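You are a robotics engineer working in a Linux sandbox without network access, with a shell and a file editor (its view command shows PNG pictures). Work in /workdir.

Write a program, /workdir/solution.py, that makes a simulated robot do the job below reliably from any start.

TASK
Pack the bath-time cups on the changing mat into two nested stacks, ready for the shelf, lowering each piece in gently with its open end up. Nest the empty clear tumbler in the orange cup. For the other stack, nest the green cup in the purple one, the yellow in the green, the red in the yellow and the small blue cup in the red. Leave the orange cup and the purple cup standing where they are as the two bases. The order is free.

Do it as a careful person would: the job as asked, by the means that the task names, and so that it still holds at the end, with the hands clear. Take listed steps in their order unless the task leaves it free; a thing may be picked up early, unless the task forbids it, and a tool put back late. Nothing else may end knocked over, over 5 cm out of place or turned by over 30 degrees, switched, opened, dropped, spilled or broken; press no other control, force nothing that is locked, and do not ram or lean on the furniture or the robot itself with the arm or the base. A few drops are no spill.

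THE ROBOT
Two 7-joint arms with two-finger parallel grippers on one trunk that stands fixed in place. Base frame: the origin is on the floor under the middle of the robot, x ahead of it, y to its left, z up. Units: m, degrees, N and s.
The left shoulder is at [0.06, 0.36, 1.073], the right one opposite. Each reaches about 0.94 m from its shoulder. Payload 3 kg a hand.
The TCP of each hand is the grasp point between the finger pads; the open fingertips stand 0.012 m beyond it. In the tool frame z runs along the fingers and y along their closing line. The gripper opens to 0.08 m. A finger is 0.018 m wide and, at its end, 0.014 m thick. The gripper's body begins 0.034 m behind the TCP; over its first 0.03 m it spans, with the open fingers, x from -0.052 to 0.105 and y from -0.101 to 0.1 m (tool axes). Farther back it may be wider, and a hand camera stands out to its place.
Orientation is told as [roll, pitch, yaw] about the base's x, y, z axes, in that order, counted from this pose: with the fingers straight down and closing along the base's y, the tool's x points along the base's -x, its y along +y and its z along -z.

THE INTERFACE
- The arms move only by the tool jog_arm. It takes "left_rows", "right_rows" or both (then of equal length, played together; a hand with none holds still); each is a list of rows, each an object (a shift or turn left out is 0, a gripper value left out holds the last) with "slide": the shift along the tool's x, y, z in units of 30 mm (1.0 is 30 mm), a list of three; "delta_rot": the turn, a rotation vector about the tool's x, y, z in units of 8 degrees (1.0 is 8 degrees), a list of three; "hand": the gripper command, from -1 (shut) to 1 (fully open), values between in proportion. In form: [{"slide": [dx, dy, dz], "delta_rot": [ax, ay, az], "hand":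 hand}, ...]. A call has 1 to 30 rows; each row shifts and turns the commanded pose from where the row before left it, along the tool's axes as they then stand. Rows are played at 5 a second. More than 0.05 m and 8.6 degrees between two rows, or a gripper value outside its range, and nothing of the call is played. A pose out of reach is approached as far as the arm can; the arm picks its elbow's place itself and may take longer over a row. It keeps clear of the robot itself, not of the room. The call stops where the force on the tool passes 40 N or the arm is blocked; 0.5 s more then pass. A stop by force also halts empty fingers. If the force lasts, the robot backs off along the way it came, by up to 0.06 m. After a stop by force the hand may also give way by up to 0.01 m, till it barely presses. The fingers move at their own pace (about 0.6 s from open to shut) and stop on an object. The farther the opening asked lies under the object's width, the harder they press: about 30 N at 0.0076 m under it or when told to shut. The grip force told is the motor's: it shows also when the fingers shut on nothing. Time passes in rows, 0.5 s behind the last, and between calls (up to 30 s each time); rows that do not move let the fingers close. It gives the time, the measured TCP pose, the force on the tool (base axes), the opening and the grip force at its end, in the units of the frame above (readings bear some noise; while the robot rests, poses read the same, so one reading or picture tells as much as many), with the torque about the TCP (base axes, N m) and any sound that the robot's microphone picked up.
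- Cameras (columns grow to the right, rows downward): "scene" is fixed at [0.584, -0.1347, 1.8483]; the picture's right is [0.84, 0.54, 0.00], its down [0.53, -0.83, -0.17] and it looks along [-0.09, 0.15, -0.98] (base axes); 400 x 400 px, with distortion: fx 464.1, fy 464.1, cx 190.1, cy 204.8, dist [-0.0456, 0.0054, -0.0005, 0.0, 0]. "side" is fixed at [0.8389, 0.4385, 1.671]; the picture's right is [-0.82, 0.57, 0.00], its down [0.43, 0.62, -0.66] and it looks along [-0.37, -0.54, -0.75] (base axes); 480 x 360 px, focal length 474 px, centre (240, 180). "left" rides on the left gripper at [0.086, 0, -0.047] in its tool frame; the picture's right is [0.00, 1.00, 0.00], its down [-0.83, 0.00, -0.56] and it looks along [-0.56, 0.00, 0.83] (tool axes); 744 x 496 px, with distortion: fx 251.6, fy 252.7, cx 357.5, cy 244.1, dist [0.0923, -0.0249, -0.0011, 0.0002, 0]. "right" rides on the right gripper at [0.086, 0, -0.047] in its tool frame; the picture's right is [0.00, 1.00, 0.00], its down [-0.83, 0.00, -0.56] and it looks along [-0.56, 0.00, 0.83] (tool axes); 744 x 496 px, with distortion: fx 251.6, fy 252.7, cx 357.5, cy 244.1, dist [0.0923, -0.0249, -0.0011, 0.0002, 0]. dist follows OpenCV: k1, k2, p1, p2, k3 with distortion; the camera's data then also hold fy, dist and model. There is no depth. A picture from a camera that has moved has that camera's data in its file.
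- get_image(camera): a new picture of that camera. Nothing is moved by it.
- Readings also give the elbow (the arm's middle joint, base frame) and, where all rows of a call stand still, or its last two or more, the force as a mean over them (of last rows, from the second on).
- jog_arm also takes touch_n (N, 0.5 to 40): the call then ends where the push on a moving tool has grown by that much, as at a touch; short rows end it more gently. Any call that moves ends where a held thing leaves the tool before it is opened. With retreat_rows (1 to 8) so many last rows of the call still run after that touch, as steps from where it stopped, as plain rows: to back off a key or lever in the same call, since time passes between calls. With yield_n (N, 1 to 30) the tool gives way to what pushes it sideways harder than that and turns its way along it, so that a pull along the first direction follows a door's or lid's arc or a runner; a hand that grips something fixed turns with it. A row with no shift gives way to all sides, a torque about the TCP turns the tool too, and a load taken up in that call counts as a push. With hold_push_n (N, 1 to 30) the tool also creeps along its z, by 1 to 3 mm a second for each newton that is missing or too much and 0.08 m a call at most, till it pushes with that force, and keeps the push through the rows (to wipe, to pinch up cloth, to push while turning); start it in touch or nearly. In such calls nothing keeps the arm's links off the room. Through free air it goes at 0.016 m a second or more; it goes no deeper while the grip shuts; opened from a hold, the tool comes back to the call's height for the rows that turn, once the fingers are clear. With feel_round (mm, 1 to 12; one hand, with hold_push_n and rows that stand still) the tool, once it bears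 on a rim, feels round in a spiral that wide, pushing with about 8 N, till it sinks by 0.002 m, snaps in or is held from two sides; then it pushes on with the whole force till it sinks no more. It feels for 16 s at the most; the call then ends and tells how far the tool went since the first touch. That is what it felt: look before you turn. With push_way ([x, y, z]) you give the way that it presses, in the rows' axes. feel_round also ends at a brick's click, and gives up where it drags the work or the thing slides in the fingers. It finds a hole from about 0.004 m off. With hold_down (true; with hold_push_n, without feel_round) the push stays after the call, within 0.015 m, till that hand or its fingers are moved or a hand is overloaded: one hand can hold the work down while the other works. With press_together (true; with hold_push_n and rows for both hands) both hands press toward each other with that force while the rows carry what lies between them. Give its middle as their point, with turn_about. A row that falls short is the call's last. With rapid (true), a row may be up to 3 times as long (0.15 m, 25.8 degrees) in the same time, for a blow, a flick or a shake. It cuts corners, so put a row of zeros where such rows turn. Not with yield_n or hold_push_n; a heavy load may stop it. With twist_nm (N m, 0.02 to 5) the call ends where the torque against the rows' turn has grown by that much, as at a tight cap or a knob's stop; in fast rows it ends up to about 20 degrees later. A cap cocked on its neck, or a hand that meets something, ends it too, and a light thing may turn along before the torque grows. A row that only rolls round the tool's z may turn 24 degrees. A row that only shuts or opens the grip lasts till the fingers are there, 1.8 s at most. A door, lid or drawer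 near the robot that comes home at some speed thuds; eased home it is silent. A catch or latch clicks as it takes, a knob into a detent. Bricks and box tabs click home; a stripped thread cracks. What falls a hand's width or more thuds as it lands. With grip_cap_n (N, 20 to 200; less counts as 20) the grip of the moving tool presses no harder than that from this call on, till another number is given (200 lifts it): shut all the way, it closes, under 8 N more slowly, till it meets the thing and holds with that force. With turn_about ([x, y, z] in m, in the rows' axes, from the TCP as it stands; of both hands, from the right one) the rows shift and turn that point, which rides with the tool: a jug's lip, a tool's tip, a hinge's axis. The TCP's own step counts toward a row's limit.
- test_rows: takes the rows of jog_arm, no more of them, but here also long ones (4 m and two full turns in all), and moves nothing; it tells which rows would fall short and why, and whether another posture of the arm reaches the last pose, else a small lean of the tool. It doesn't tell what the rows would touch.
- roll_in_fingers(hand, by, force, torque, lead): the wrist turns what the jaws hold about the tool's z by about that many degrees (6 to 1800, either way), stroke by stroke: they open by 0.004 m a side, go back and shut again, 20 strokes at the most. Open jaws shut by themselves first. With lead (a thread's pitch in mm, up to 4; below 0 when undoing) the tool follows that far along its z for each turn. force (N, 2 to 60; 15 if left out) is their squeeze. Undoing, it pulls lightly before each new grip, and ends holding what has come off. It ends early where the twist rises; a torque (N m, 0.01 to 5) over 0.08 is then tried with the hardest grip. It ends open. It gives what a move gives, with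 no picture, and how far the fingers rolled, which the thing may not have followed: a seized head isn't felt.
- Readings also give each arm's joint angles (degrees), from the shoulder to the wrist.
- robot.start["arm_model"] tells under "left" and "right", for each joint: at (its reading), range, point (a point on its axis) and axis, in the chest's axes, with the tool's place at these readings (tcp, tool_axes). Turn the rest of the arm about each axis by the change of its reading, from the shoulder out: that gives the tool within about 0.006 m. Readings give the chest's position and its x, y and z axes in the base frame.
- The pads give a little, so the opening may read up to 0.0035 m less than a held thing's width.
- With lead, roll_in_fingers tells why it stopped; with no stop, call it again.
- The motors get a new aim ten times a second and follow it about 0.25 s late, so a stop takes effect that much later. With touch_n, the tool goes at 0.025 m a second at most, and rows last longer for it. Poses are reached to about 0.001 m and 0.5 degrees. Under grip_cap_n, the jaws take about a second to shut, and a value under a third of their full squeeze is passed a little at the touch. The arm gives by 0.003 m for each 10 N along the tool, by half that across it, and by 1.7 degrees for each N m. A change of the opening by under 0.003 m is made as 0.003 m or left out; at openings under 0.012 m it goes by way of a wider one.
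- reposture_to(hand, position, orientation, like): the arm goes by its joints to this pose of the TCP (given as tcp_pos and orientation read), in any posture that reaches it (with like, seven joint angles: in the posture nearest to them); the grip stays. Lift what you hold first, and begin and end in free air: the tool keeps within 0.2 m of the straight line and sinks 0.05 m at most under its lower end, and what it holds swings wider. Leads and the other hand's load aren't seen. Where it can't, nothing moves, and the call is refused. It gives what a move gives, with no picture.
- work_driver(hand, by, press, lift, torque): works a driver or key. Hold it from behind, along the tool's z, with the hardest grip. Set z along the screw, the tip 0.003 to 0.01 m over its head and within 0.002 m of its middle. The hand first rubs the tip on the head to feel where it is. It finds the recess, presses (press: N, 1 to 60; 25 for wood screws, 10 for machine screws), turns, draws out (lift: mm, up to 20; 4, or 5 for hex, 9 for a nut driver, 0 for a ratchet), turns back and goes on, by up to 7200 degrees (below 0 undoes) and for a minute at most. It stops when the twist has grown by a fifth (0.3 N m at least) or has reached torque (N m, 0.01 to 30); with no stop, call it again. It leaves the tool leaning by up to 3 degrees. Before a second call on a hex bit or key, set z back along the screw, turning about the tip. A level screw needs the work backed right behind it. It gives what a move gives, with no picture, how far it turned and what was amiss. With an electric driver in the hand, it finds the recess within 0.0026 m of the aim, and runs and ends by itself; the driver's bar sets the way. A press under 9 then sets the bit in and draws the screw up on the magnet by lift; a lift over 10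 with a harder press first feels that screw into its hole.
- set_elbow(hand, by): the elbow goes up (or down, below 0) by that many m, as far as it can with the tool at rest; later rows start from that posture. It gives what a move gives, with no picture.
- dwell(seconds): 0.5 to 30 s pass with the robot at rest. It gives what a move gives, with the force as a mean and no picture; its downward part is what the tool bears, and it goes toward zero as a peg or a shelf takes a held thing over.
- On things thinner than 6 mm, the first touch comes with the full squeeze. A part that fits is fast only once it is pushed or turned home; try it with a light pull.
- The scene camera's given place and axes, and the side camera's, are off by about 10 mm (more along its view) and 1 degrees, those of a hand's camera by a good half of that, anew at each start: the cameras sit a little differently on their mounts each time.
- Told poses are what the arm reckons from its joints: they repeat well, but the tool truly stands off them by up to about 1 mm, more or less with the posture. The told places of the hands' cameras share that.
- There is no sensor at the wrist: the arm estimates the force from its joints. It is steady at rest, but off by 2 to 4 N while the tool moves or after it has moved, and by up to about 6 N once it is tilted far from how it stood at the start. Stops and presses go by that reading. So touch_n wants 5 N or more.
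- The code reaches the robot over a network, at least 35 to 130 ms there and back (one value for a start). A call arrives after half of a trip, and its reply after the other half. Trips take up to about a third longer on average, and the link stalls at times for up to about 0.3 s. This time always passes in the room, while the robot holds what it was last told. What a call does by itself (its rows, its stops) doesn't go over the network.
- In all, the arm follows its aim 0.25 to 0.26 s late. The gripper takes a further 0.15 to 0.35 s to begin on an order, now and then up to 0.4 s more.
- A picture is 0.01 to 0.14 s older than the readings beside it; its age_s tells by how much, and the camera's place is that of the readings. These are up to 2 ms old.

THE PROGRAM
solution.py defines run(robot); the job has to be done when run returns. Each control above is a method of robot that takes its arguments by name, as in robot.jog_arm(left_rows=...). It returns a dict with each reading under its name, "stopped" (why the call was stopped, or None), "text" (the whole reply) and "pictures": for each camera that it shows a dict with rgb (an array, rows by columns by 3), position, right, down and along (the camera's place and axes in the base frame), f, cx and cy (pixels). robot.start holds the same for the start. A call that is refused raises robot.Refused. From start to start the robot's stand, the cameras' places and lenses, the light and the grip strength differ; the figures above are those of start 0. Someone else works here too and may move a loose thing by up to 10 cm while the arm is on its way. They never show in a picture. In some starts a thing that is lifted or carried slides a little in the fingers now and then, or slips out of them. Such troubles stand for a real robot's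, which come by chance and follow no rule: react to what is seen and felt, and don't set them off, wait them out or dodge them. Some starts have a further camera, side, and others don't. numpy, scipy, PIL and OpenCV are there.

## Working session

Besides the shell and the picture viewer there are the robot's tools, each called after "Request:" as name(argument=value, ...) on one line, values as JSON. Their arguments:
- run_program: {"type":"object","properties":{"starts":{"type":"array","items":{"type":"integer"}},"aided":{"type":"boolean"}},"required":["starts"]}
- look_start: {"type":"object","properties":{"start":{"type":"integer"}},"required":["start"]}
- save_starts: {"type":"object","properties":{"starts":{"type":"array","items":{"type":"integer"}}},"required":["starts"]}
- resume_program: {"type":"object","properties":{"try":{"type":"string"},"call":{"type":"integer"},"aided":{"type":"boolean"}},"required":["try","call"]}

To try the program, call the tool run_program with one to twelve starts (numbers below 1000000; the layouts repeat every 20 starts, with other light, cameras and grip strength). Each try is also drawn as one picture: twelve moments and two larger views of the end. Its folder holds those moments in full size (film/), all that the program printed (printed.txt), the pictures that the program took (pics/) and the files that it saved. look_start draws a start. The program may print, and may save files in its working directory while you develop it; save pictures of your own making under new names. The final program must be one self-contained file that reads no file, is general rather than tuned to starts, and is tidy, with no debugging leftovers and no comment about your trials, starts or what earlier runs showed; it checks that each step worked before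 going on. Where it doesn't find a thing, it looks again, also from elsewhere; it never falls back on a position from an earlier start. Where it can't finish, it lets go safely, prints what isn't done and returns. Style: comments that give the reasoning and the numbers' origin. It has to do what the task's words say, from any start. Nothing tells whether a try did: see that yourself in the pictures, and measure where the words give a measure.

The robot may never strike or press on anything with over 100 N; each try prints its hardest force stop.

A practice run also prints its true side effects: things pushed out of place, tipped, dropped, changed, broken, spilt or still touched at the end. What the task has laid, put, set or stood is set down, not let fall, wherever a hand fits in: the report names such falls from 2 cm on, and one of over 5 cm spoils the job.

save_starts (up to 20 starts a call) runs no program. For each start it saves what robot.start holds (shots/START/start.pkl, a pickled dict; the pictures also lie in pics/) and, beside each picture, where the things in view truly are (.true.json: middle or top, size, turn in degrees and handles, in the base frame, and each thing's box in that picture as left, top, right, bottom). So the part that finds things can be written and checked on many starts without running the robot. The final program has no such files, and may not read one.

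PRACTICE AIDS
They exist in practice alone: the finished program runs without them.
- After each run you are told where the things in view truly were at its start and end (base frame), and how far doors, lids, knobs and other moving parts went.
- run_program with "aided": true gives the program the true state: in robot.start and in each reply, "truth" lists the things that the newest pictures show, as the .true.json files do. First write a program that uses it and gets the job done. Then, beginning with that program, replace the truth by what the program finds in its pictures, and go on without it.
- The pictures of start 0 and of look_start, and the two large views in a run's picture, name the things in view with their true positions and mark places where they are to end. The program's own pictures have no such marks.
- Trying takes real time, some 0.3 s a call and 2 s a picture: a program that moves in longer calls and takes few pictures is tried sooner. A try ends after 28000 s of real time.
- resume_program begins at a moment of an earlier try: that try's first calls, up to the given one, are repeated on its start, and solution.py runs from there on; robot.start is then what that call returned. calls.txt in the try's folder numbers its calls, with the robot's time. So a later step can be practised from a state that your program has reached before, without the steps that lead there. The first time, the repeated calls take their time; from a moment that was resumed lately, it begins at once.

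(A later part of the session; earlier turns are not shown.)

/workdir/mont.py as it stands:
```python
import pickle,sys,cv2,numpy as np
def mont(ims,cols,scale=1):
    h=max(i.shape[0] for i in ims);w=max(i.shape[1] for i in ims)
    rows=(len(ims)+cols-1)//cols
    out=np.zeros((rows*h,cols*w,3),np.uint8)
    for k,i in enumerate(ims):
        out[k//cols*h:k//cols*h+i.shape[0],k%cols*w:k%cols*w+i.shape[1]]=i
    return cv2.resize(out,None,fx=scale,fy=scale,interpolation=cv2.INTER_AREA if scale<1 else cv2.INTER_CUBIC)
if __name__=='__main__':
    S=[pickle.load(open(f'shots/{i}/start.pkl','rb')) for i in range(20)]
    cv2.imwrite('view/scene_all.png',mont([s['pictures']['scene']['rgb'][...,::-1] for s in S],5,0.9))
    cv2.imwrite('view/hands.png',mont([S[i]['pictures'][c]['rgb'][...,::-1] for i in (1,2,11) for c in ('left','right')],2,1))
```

View /workdir/view/scene_all.png

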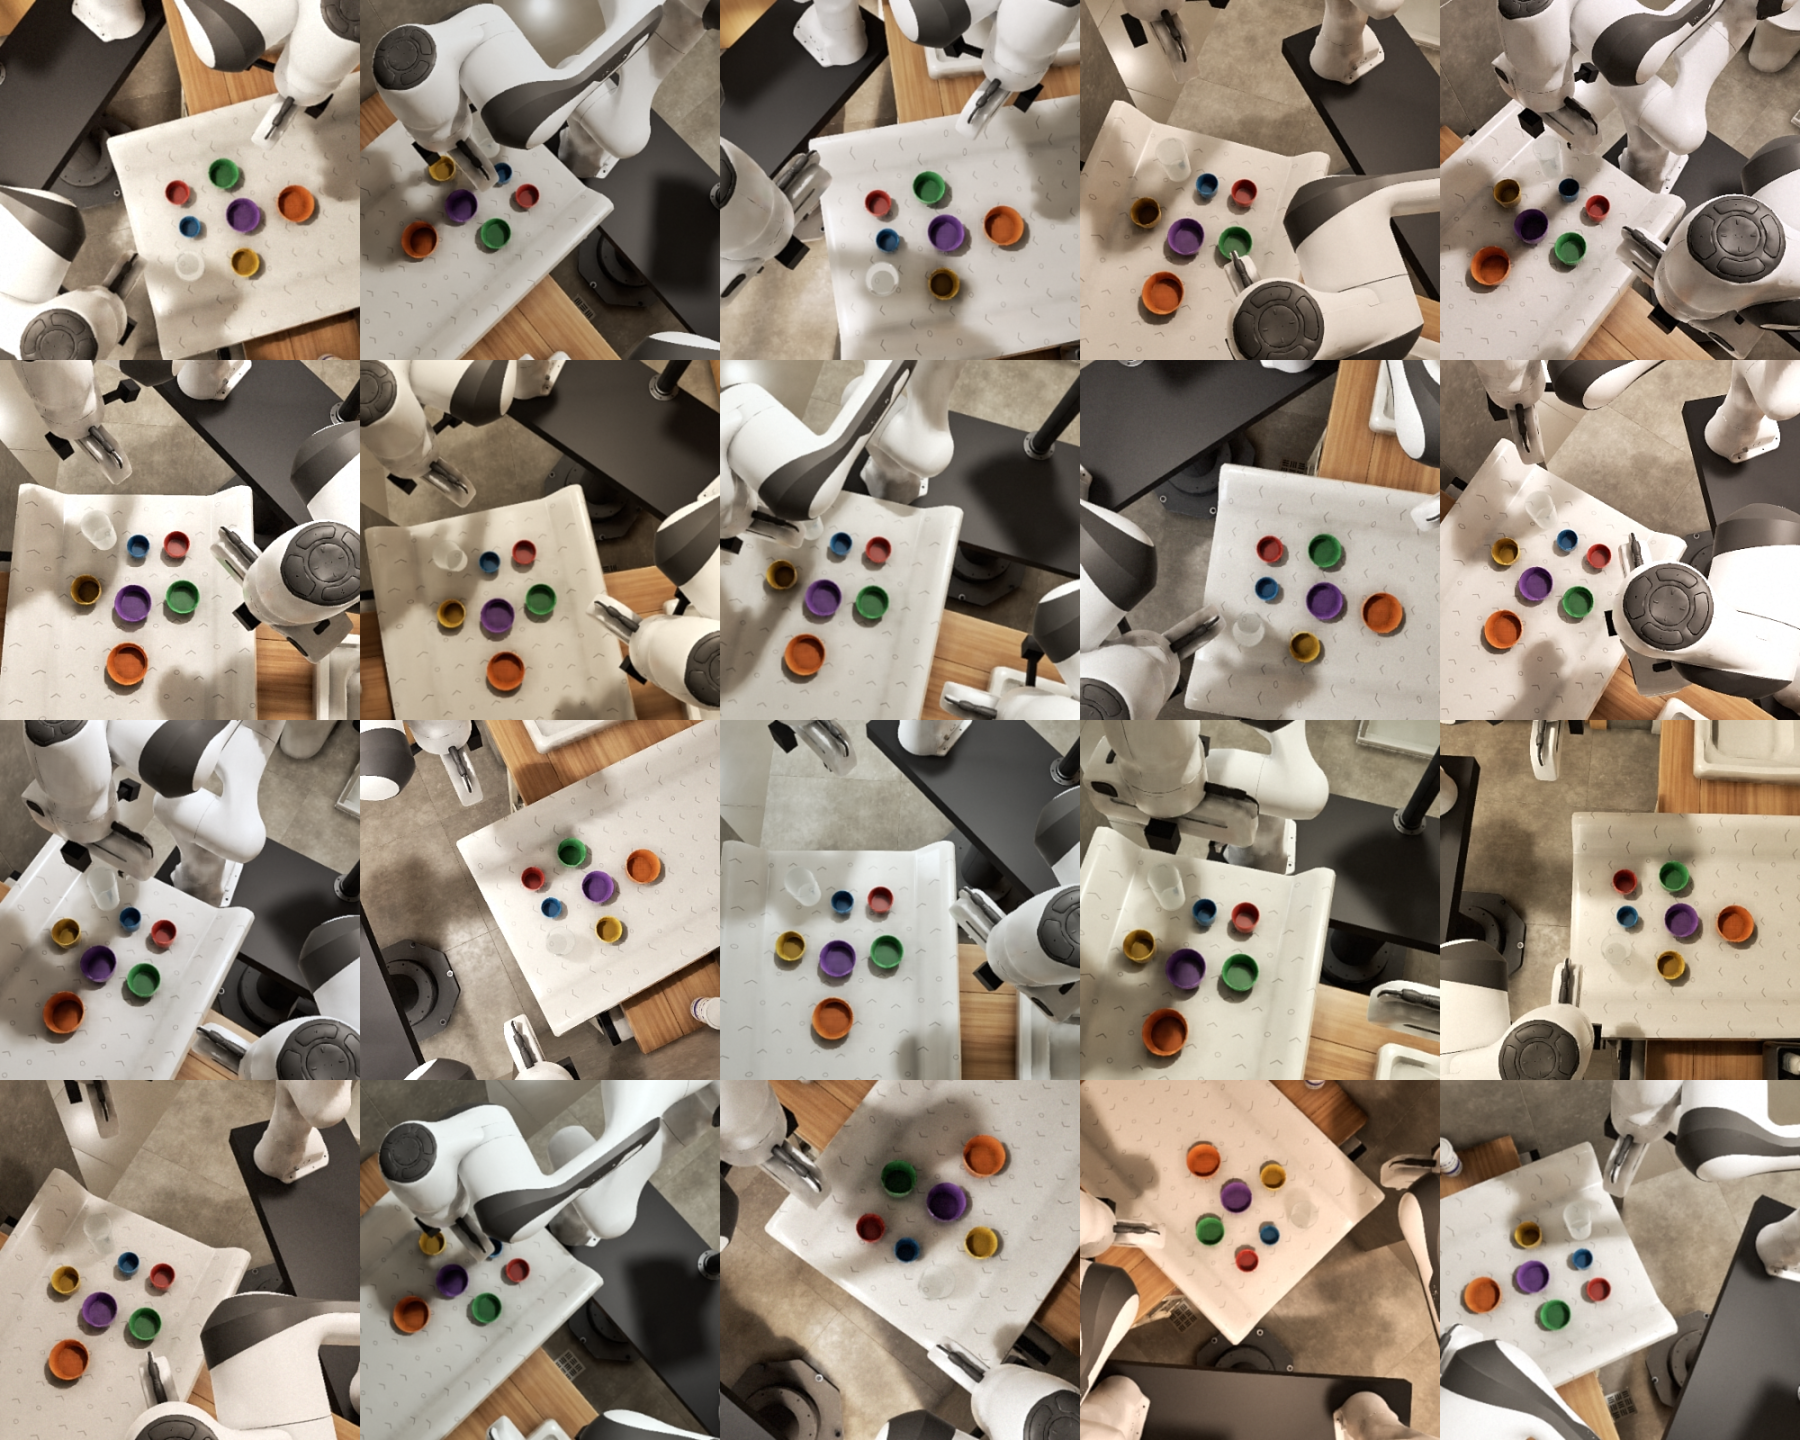

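View /workdir/view/hands.png

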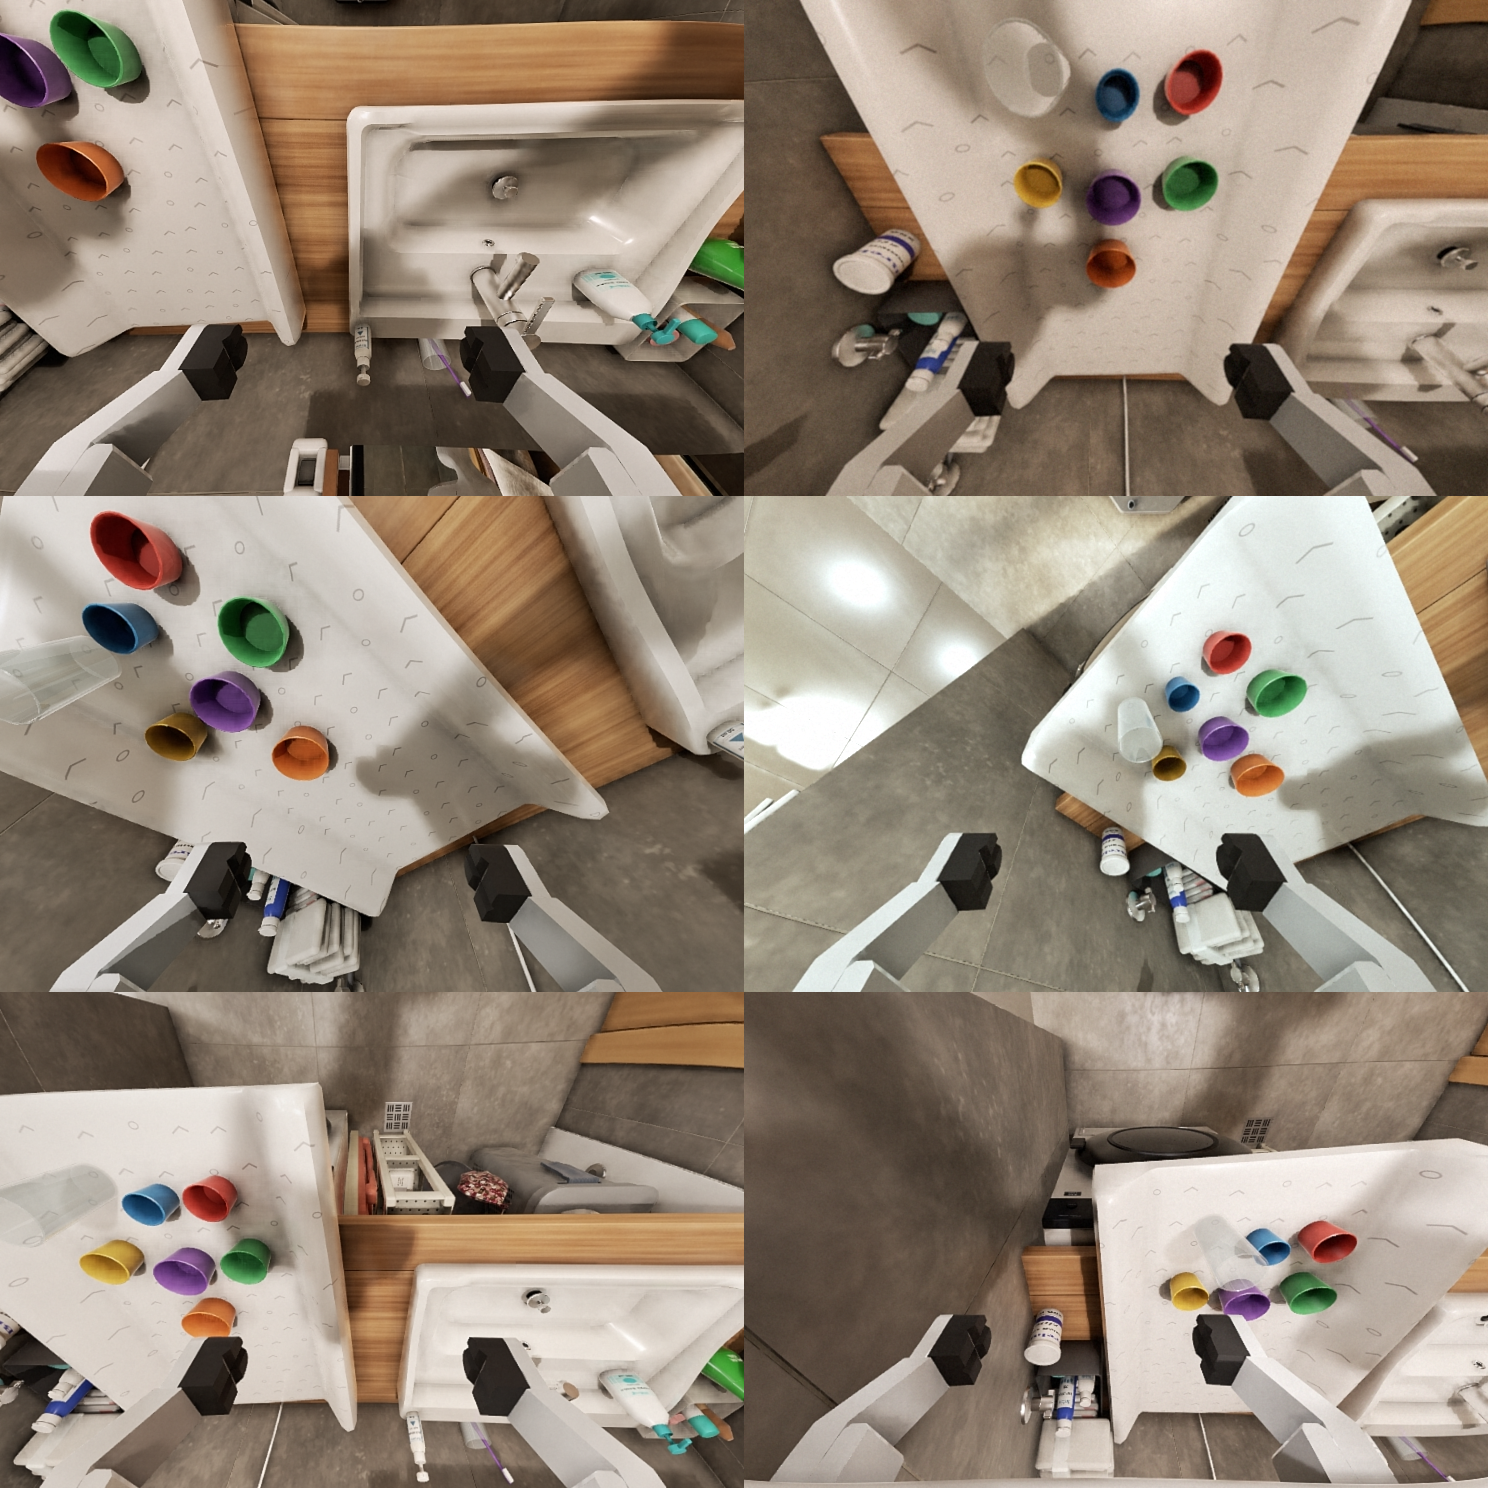

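```bash
cd /workdir; cat > explib.py <<'E'
import numpy as np, pickle, time
from scipy.spatial.transform import Rotation as Rot
R0=np.diag([-1.,1,-1])
def ori(rpy): return Rot.from_euler('xyz',rpy,degrees=True).as_matrix()@R0
def pose_R(yaw,tilt): return ori([0,-tilt,yaw])
class X:
    def __init__(s,robot):
        s.r=robot; s.last=robot.start; s.log=[]
    def pose(s,a): return np.array(s.last[a+'_tcp_pos']),ori(s.last[a+'_orientation'])
    def rows(s,a,p,R,step=0.03,hand=None,ang=8):
        p0,Ra=s.pose(a); p=np.array(p,float)
        rv=Rot.from_matrix(Ra.T@R).as_rotvec()
        n=int(max(1,np.ceil(np.linalg.norm(p-p0)/step),np.ceil(np.degrees(np.linalg.norm(rv))/ang)))
        rows=[];Rc=Ra
        for i in range(n):
            row={'slide':list(map(float,Rc.T@(p-p0)/n/0.03)),'delta_rot':list(map(float,np.degrees(rv)/n/8))}
            if hand is not None: row['hand']=hand
            rows.append(row); Rc=Rc@Rot.from_rotvec(rv/n).as_matrix()
        return rows
    def go(s,a,p,R,step=0.03,hand=None,**kw):
        rows=s.rows(a,p,R,step,hand)
        for i in range(0,len(rows),30):
            s.last=s.r.jog_arm(**{a+'_rows':rows[i:i+30]},**kw)
        s.say(a,'go %s'%np.round(p,4))
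    def grip(s,a,gap,n=3,**kw):
        s.last=s.r.jog_arm(**{a+'_rows':[{'hand':gap/0.04-1}]*n},**kw); s.say(a,'grip %.4f'%gap)
    def say(s,a,t):
        L=s.last
        print(t,'-> t',L['t'],L[a+'_tcp_pos'],L[a+'_orientation'],'F',L[a+'_force'],'gap',L[a+'_finger_gap'],L[a+'_grip_force'],L['stopped'],list(L.get('pictures',{})))
    def pic(s,c,tag=''):
        r=s.r.get_image(camera=c); r['tag']=tag; r['last']={k:v for k,v in s.last.items() if k!='pictures'}; s.log.append(r); return r
    def save(s,n): pickle.dump(s.log,open(n,'wb'))
    def tr(s,r=None):
        r=r or s.last
        for t in r.get('truth',[]) if not isinstance(r.get('truth'),dict) else r['truth']['things']:
            if 'cup' in t['name'] or 'glass' in t['name']: print('     ',t['name'],t['centre'],t['size'],t['tilt'],t['foot_top_z'])
E
cat > exp1.py <<'E'
def run(robot):
    x=X(robot)
    print(type(robot.start['truth']), robot.start['truth'])
    print([m for m in dir(robot) if not m.startswith('_')])
    a='left'
    # look at the right hand from the left one
    x.go('right',[0.5,-0.15,1.2],pose_R(0,0),hand=-1)
    print(x.last['text'])
    x.go('left',[0.5,0.05,1.2],ori([-50,0,0])@Rot.from_euler('z',-90,degrees=True).as_matrix())
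    r=x.pic('left','hand_a'); print(r['text'], r.keys())
    x.pic('right','closed')
    x.go('right',[0.5,-0.15,1.2],pose_R(90,0),hand=-1)
    x.pic('left','hand_b')
    x.go('right',[0.5,-0.35,1.2],pose_R(0,0),hand=1)
    R=pose_R(45,0)
    x.go(a,[0.573,0.064,1.15],R)
    x.pic(a,'hi')
    x.go(a,[0.573,0.064,1.06],R,hand=-1)
    x.pic(a,'mid')
    x.go(a,[0.573,0.064,1.0],R)
    x.pic(a,'low')
    x.go(a,[0.573,0.064,0.965],R,step=0.01,touch_n=8)
    for g in [0.02,0.026,0.03,0.034,0.038,0.042]:
        x.grip(a,g)
    x.tr(x.pic(a,'gripped'))
    x.go(a,[0.573,0.064,1.02],R,step=0.01)
    x.tr(x.pic(a,'lifted'))
    x.pic('side')
    x.go(a,[0.658,0.007,1.02],R,step=0.01)
    x.tr(x.pic(a,'over'))
    x.go(a,[0.658,0.007,0.96],R,step=0.004,touch_n=6)
    x.tr(x.pic(a,'seated'))
    x.grip(a,0.02)
    x.go(a,[0.658,0.007,1.06],R,step=0.02)
    x.tr(x.pic(a,'after'))
    x.save('exp1.pkl')
E
cat explib.py exp1.py > solution.py
```

```text
(no output)
```

Request:
run_program(starts=[0], aided=true)

```text
start 0: the program ran to its end; ended at 54 s after 31 calls; force stops 0; side effects: none; picture: runs/002_start0/film.png
truly, at the start (base frame, m): toothbrush glass middle [0.615, -0.148, 0.982], turned -45.0 degrees; stacking cup middle [0.742, 0.092, 0.949], turned -45.0 degrees; stacking cup middle [0.573, 0.064, 0.949], turned -45.0 degrees; stacking cup middle [0.658, 0.007, 0.949], turned -45.0 degrees; stacking cup middle [0.714, -0.078, 0.949], turned -45.0 degrees; stacking cup middle [0.509, -0.028, 0.949], turned -45.0 degrees; stacking cup middle [0.573, -0.078, 0.949], turned -45.0 degrees; changing mat middle [0.746, 0.1, 0.949], turned -42.0 degrees; wash corner light switch middle [0.664, -0.613, 1.12], turned to 7.0 degrees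 (shut -7.0, open 7.0)
truly, at the end (base frame, m): toothbrush glass middle [0.615, -0.148, 0.982], turned -45.0 degrees; stacking cup middle [0.742, 0.092, 0.949], turned -45.0 degrees; stacking cup middle [0.659, 0.006, 0.959], turned -45.0 degrees; stacking cup middle [0.659, 0.006, 0.949], turned -45.0 degrees; stacking cup middle [0.714, -0.078, 0.949], turned -45.0 degrees; stacking cup middle [0.509, -0.028, 0.949], turned -45.0 degrees; stacking cup middle [0.573, -0.078, 0.949], turned -45.0 degrees; changing mat middle [0.746, 0.1, 0.949], turned -42.0 degrees; wash corner light switch middle [0.664, -0.613, 1.12], turned to 7.0 degrees (shut -7.0, open 7.0); laundry light switch middle [0.69, -0.638, 1.12], turned to 7.0 degrees (shut -7.0, open 7.0); baby powder flip cap middle [1.039, -0.022, 1.014], turned to -0.0 degrees (shut 0.0, open 150.0); lid middle [1.006, -0.171, 0.983], turned -45.0 degrees; baby powder bottle middle [1.039, -0.021, 0.954], turned -45.0 degrees; barrier cream tub middle [1.006, -0.171, 0.94], turned -45.0 degrees; washing machine start button middle [0.803, -0.297, 0.795], slid to -0.0 (shut 0.0, open 0.002); cold water stop valve handle middle [1.08, -0.089, 1.023], turned to 90.0 degrees (shut 0.0, open 90.0)
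truly, parts that move: wash corner light switch turns from -7 (shut) to 7 (open) degrees: 7 at the start, 7 to 7 on the way, 7 at the end; washing machine start button slides from 0 (shut) to 2 (open) mm: -0 at the start, -0 to -0 on the way, -0 at the end; cold water stop valve handle turns from 0 (shut) to 90 (open) degrees: 90 at the start, 90 to 90 on the way, 90 at the end; baby powder flip cap turns from 0 (shut) to 150 (open) degrees: -0 at the start, -0 to -0 on the way, -0 at the end; laundry light switch turns from -7 (shut) to 7 (open) degrees: 7 at the start, 7 to 7 on the way, 7 at the end
[0.062, 0.059, 0.04] 0 [0.929, 0.969]
      stacking cup [0.509, -0.028, 0.949] [0.055, 0.052, 0.04] 0 [0.929, 0.969]
      stacking cup [0.573, -0.078, 0.949] [0.048, 0.046, 0.04] 0 [0.929, 0.969]
go [0.658 0.007 1.02 ] -> t 46.5 [0.6588, 0.0072, 1.0192] [0.2, -0.2, 45.3] F [0.8, 0.5, -0.5] gap 0.0307 0.0 None []
      toothbrush glass [0.615, -0.148, 0.982] [0.064, 0.061, 0.105] 0 [0.929, 1.034]
      stacking cup [0.742, 0.092, 0.949] [0.083, 0.079, 0.04] 0 [0.929, 0.969]
      stacking cup [0.659, 0.008, 1.004] [0.069, 0.066, 0.04] 0 [0.983, 1.024]
      stacking cup [0.658, 0.007, 0.949] [0.076, 0.072, 0.04] 0 [0.929, 0.969]
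      stacking cup [0.714, -0.078, 0.949] [0.062, 0.059, 0.04] 0 [0.929, 0.969]
      stacking cup [0.509, -0.028, 0.949] [0.055, 0.052, 0.04] 0 [0.929, 0.969]
      stacking cup [0.573, -0.078, 0.949] [0.048, 0.046, 0.04] 0 [0.929, 0.969]
go [0.658 0.007 0.96 ] -> t 50.1 [0.658, 0.0062, 0.9747] [-0.3, -0.1, 44.8] F [1.4, -0.2, -0.9] gap 0.031 0.0 stopped in row 14 (left hand): the force on the tool changed by as much as was asked; the commanded pose now lies on the row's line, as far along as the tool got []
      toothbrush glass [0.615, -0.148, 0.982] [0.064, 0.061, 0.105] 0 [0.929, 1.034]
      stacking cup [0.742, 0.092, 0.949] [0.083, 0.079, 0.04] 0 [0.929, 0.969]
      stacking cup [0.659, 0.006, 0.959] [0.069, 0.066, 0.04] 1 [0.938, 0.98]
      stacking cup [0.659, 0.006, 0.949] [0.076, 0.072, 0.04] 0 [0.929, 0.969]
      stacking cup [0.714, -0.078, 0.949] [0.062, 0.059, 0.04] 0 [0.929, 0.969]
      stacking cup [0.509, -0.028, 0.949] [0.055, 0.052, 0.04] 0 [0.929, 0.969]
      stacking cup [0.573, -0.078, 0.949] [0.048, 0.046, 0.04] 0 [0.929, 0.969]
grip 0.0200 -> t 52.3 [0.658, 0.0062, 0.9747] [-0.3, -0.1, 44.8] F [1.3, -0.6, -1.2] gap 0.0211 0.0 None []
go [0.658 0.007 1.06 ] -> t 53.9 [0.658, 0.0065, 1.0598] [0.1, 0.2, 45.3] F [0.1, -1.2, -0.7] gap 0.0211 0.0 None []
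      toothbrush glass [0.615, -0.148, 0.982] [0.064, 0.061, 0.105] 0 [0.929, 1.034]
      stacking cup [0.742, 0.092, 0.949] [0.083, 0.079, 0.04] 0 [0.929, 0.969]
      stacking cup [0.659, 0.006, 0.959] [0.069, 0.066, 0.04] 1 [0.939, 0.98]
      stacking cup [0.659, 0.006, 0.949] [0.076, 0.072, 0.04] 0 [0.929, 0.969]
      stacking cup [0.714, -0.078, 0.949] [0.062, 0.059, 0.04] 0 [0.929, 0.969]
      stacking cup [0.509, -0.028, 0.949] [0.055, 0.052, 0.04] 0 [0.929, 0.969]
      stacking cup [0.573, -0.078, 0.949] [0.048, 0.046, 0.04] 0 [0.929, 0.969]
```

```bash
cd /workdir; ls runs/002_start0 runs/002_start0/pics | head -50; grep -v "^      " runs/002_start0/printed.txt | cut -c1-420 | tail -n +2 | grep -v "^left_\|^right_\|^chest"; cat runs/002_start0/calls.txt | head -8 | cut -c1-200
```

```text
runs/002_start0:
calls.txt
exp1.pkl
film
film.png
pics
printed.txt
solution.py

runs/002_start0/pics:
000_left.json
000_left.png
000_right.json
000_right.png
000_scene.json
000_scene.png
000_side.json
000_side.png
003_left.json
003_left.png
004_right.json
004_right.png
007_left.json
007_left.png
011_left.json
011_left.png
013_left.json
013_left.png
016_left.json
016_left.png
028_left.json
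028_left.png
030_left.json
030_left.png
031_side.json
031_side.png
033_left.json
033_left.png
036_left.json
036_left.png
040_left.json
040_left.png
['Refused', 'start']
go [ 0.5  -0.15  1.2 ] -> t 1.6 [0.5, -0.15, 1.1995] [-0.1, -0.1, -0.2] F [0.6, 0.8, 0.2] gap 0.0 23.7 None []
t: 1.6
right joints allow a turn about the tool's z of: [100.0, -230.0]
go [0.5  0.05 1.2 ] -> t 4.8 [0.5003, 0.0504, 1.2002] [0.1, 49.9, 90.2] F [-1.2, -2.0, 1.7] gap 0.08 0.1 None []
taken dict_keys(['stopped', 'text', 'taken', 'truth', 'pictures', 'tag', 'last'])
go [ 0.5  -0.15  1.2 ] -> t 8.0 [0.5001, -0.15, 1.2] [0.0, 0.0, 90.3] F [-0.2, -0.3, 0.5] gap 0.0 23.3 None []
go [ 0.5  -0.35  1.2 ] -> t 11.2 [0.4991, -0.3503, 1.2001] [0.3, 0.2, -0.1] F [0.3, 0.4, 0.8] gap 0.08 0.1 None []
go [0.573 0.064 1.15 ] -> t 13.6 [0.5734, 0.0644, 1.15] [-0.1, 0.3, 44.8] F [1.5, 0.6, 0.6] gap 0.08 0.2 None []
go [0.573 0.064 1.06 ] -> t 15.1 [0.5722, 0.0635, 1.0594] [-0.1, -0.2, 45.2] F [-0.4, -0.9, 0.9] gap 0.0 23.5 None []
go [0.573 0.064 1.   ] -> t 16.2 [0.5734, 0.0641, 1.0002] [-0.1, -0.2, 45.2] F [0.4, 0.1, 0.0] gap 0.0 23.5 None []
go [0.573 0.064 0.965] -> t 18.3 [0.5723, 0.0634, 0.9649] [0.2, 0.2, 44.8] F [0.8, -0.5, 0.6] gap 0.0 23.4 None []
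grip 0.0200 -> t 20.1 [0.5723, 0.0634, 0.9649] [0.2, 0.2, 44.8] F [0.9, -0.4, 0.5] gap 0.0198 0.1 None []
grip 0.0260 -> t 21.7 [0.5724, 0.0635, 0.9648] [0.2, 0.2, 44.8] F [0.9, -0.5, 0.4] gap 0.025 0.1 None []
grip 0.0300 -> t 23.5 [0.5724, 0.0634, 0.9648] [0.2, 0.2, 44.8] F [0.9, -0.5, 0.4] gap 0.0262 0.0 None []
grip 0.0340 -> t 29.5 [0.5724, 0.0634, 0.9647] [0.2, 0.2, 44.8] F [0.9, -0.5, 0.4] gap 0.0282 0.0 None []
grip 0.0380 -> t 35.5 [0.5723, 0.0634, 0.9647] [0.2, 0.2, 44.8] F [1.0, -0.4, 0.3] gap 0.0294 0.0 None []
grip 0.0420 -> t 41.5 [0.5724, 0.0634, 0.9646] [0.2, 0.2, 44.8] F [1.0, -0.4, 0.4] gap 0.0304 0.0 None []
go [0.573 0.064 1.02 ] -> t 43.5 [0.5727, 0.0646, 1.0202] [0.1, 0.2, 44.8] F [1.0, 0.3, -0.3] gap 0.0307 0.0 None []
go [0.658 0.007 1.02 ] -> t 46.5 [0.6588, 0.0072, 1.0192] [0.2, -0.2, 45.3] F [0.8, 0.5, -0.5] gap 0.0307 0.0 None []
go [0.658 0.007 0.96 ] -> t 50.1 [0.658, 0.0062, 0.9747] [-0.3, -0.1, 44.8] F [1.4, -0.2, -0.9] gap 0.031 0.0 stopped in row 14 (left hand): the force on the tool changed by as much as was asked; the commanded pose now lies on the row's line, as far along as the tool got []
grip 0.0200 -> t 52.3 [0.658, 0.0062, 0.9747] [-0.3, -0.1, 44.8] F [1.3, -0.6, -1.2] gap 0.0211 0.0 None []
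go [0.658 0.007 1.06 ] -> t 53.9 [0.658, 0.0065, 1.0598] [0.1, 0.2, 45.3] F [0.1, -1.2, -0.7] gap 0.0211 0.0 None []
1 1.6 s jog_arm
2 4.8 s jog_arm
3 4.9 s get_image
4 5.0 s get_image
5 8.0 s jog_arm
6 8.1 s get_image
7 11.2 s jog_arm
8 13.6 s jog_arm
```

View /workdir/runs/002_start0/film.png

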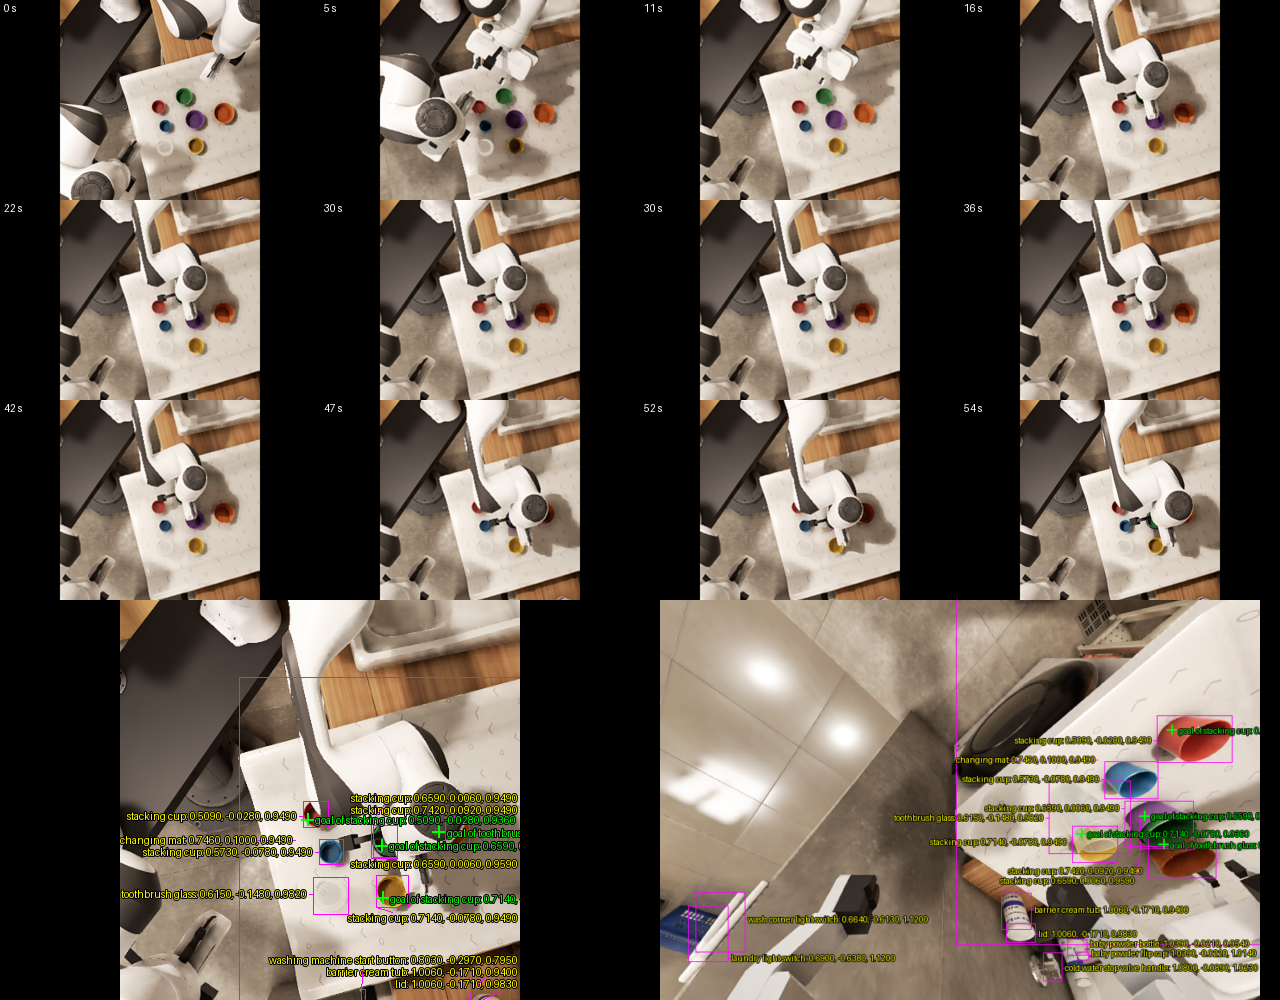

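```bash
cd /workdir; python3 -c "
import pickle,cv2
from mont import mont
L=pickle.load(open('runs/002_start0/exp1.pkl','rb'))
print([l['tag'] for l in L])
d={l['tag']:list(l['pictures'].values())[0]['rgb'][...,::-1] for l in L}
cv2.imwrite('view/a.png',mont([d[k] for k in ['hand_a','hand_b','hi','mid','low','gripped','over','after']],2))
"; grep -n "joints allow" runs/002_start0/printed.txt; sed -n 3,22p runs/002_start0/printed.txt | cut -c1-200
```

```text
['hand_a', 'closed', 'hand_b', 'hi', 'mid', 'low', 'gripped', 'lifted', '', 'over', 'seated', 'after']
21:right joints allow a turn about the tool's z of: [100.0, -230.0]
go [ 0.5  -0.15  1.2 ] -> t 1.6 [0.5, -0.15, 1.1995] [-0.1, -0.1, -0.2] F [0.6, 0.8, 0.2] gap 0.0 23.7 None []
t: 1.6
left_tcp_pos: [0.6021, 0.1656, 1.2149]
left_orientation: [0.0, -0.1, -0.1]
left_force: [-0.1, -0.1, 0.1]
left_torque: [-0.22, -0.02, 0.03]
left_finger_gap: 0.08
left_grip_force: 0.0
left_joint angles: [14.4, 2.5, 5.5, 94.3, -0.3, 83.2, 19.8]
left_elbow: [0.1511, 0.3289, 1.385]
right_tcp_pos: [0.5, -0.15, 1.1995]
right_orientation: [-0.1, -0.1, -0.2]
right_force: [0.6, 0.8, 0.2]
right_torque: [-0.09, -0.04, 0.09]
right_finger_gap: 0.0
right_grip_force: 23.7
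right_joint angles: [10.8, -13.9, 13.2, 114.5, 3.0, 78.9, 23.2]
right_elbow: [0.059, -0.341, 1.3991]
right joints allow a turn about the tool's z of: [100.0, -230.0]
chest position: [0.0002, -0.0003, 1.073]
```

View /workdir/view/a.png

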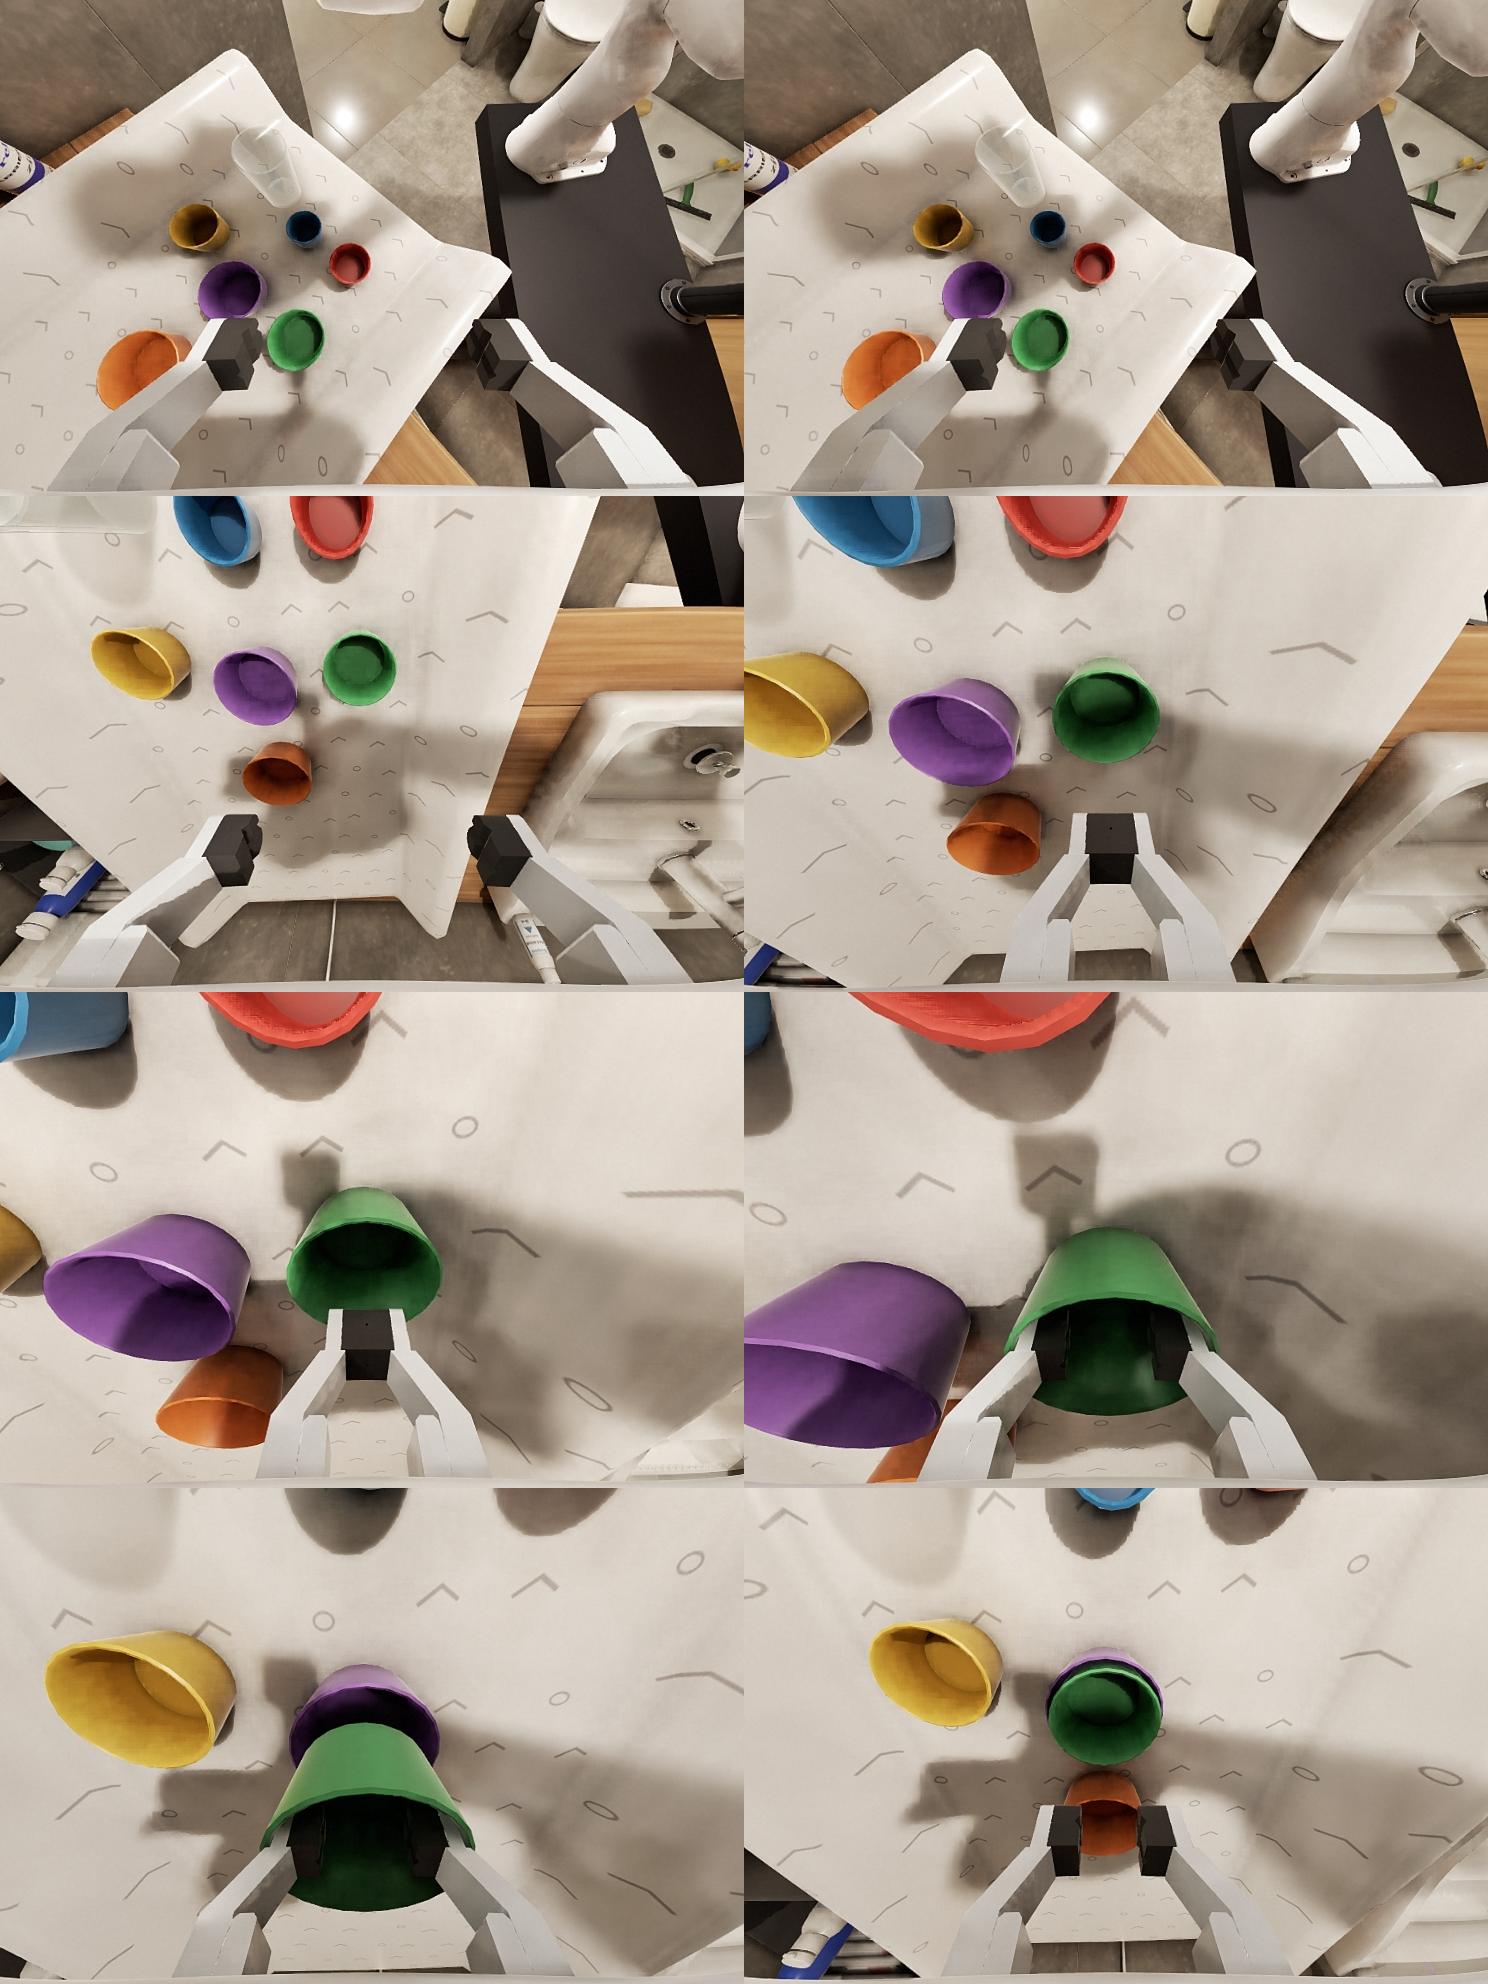

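```bash
cd /workdir; cat > exp2.py <<'E'
def run(robot):
    x=X(robot)
    a='left'
    x.go('right',[0.5,-0.2,1.15],pose_R(0,0),hand=1)
    x.go('left',[0.52,0.06,1.16],ori([-60,0,0])@Rot.from_euler('z',-90,degrees=True).as_matrix()@Rot.from_euler('y',0,degrees=True).as_matrix()) if False else None
    x.go('left',[0.5,0.03,1.17],pose_R(-90,50))
    x.pic('left','hand_a')
    x.go('right',[0.5,-0.2,1.15],pose_R(90,0),hand=1)
    x.pic('left','hand_b')
    x.go('right',[0.4,-0.36,1.25],pose_R(0,0),hand=1)
    R=pose_R(45,0)
    x.go(a,[0.573,0.064,1.15],R)
    t=robot.test_rows(left_rows=[{'slide':[0,0,3]},{'slide':[-15,0,0]},{'slide':[15,0,0]}]); print(t)
    t=robot.test_rows(left_rows=[{'slide':[0,0,3]}]); print(t)
    top=0.969
    def mv(p,q,w,dz,yaw2=45,depth=0.0):
        x.go(a,[*p,1.06],pose_R(45,0),hand=min(1,(w+0.016)/0.04-1))
        x.go(a,[*p,1.0],pose_R(45,0))
        x.go(a,[*p,0.969-depth],pose_R(45,0),step=0.01,touch_n=8)
        x.grip(a,0,n=1,grip_cap_n=20)
        x.go(a,[*p,1.03+dz],pose_R(45,0),step=0.01)
        x.tr(x.pic(a,'lifted'))
        x.go(a,[*q,1.03+dz],pose_R(yaw2,0),step=0.02)
        x.go(a,[*q,0.96+dz],pose_R(yaw2,0),step=0.004,touch_n=5)
        x.tr(x.pic(a,'seated'))
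        x.grip(a,min(0.08,w+0.016),n=1)
        x.go(a,[*q,1.08+dz],pose_R(yaw2,0),step=0.02)
        x.tr(x.pic(a,'after'))
    P=(0.6576,0.007)
    mv((0.573,0.064),P,0.066,0)
    mv((0.714,-0.078),P,0.059,0.01,yaw2=45+18)
    mv((0.509,-0.028),P,0.052,0.03,yaw2=45+18)
    x.save('exp2.pkl')
E
cat explib.py exp2.py > solution.py
```

```text
(no output)
```

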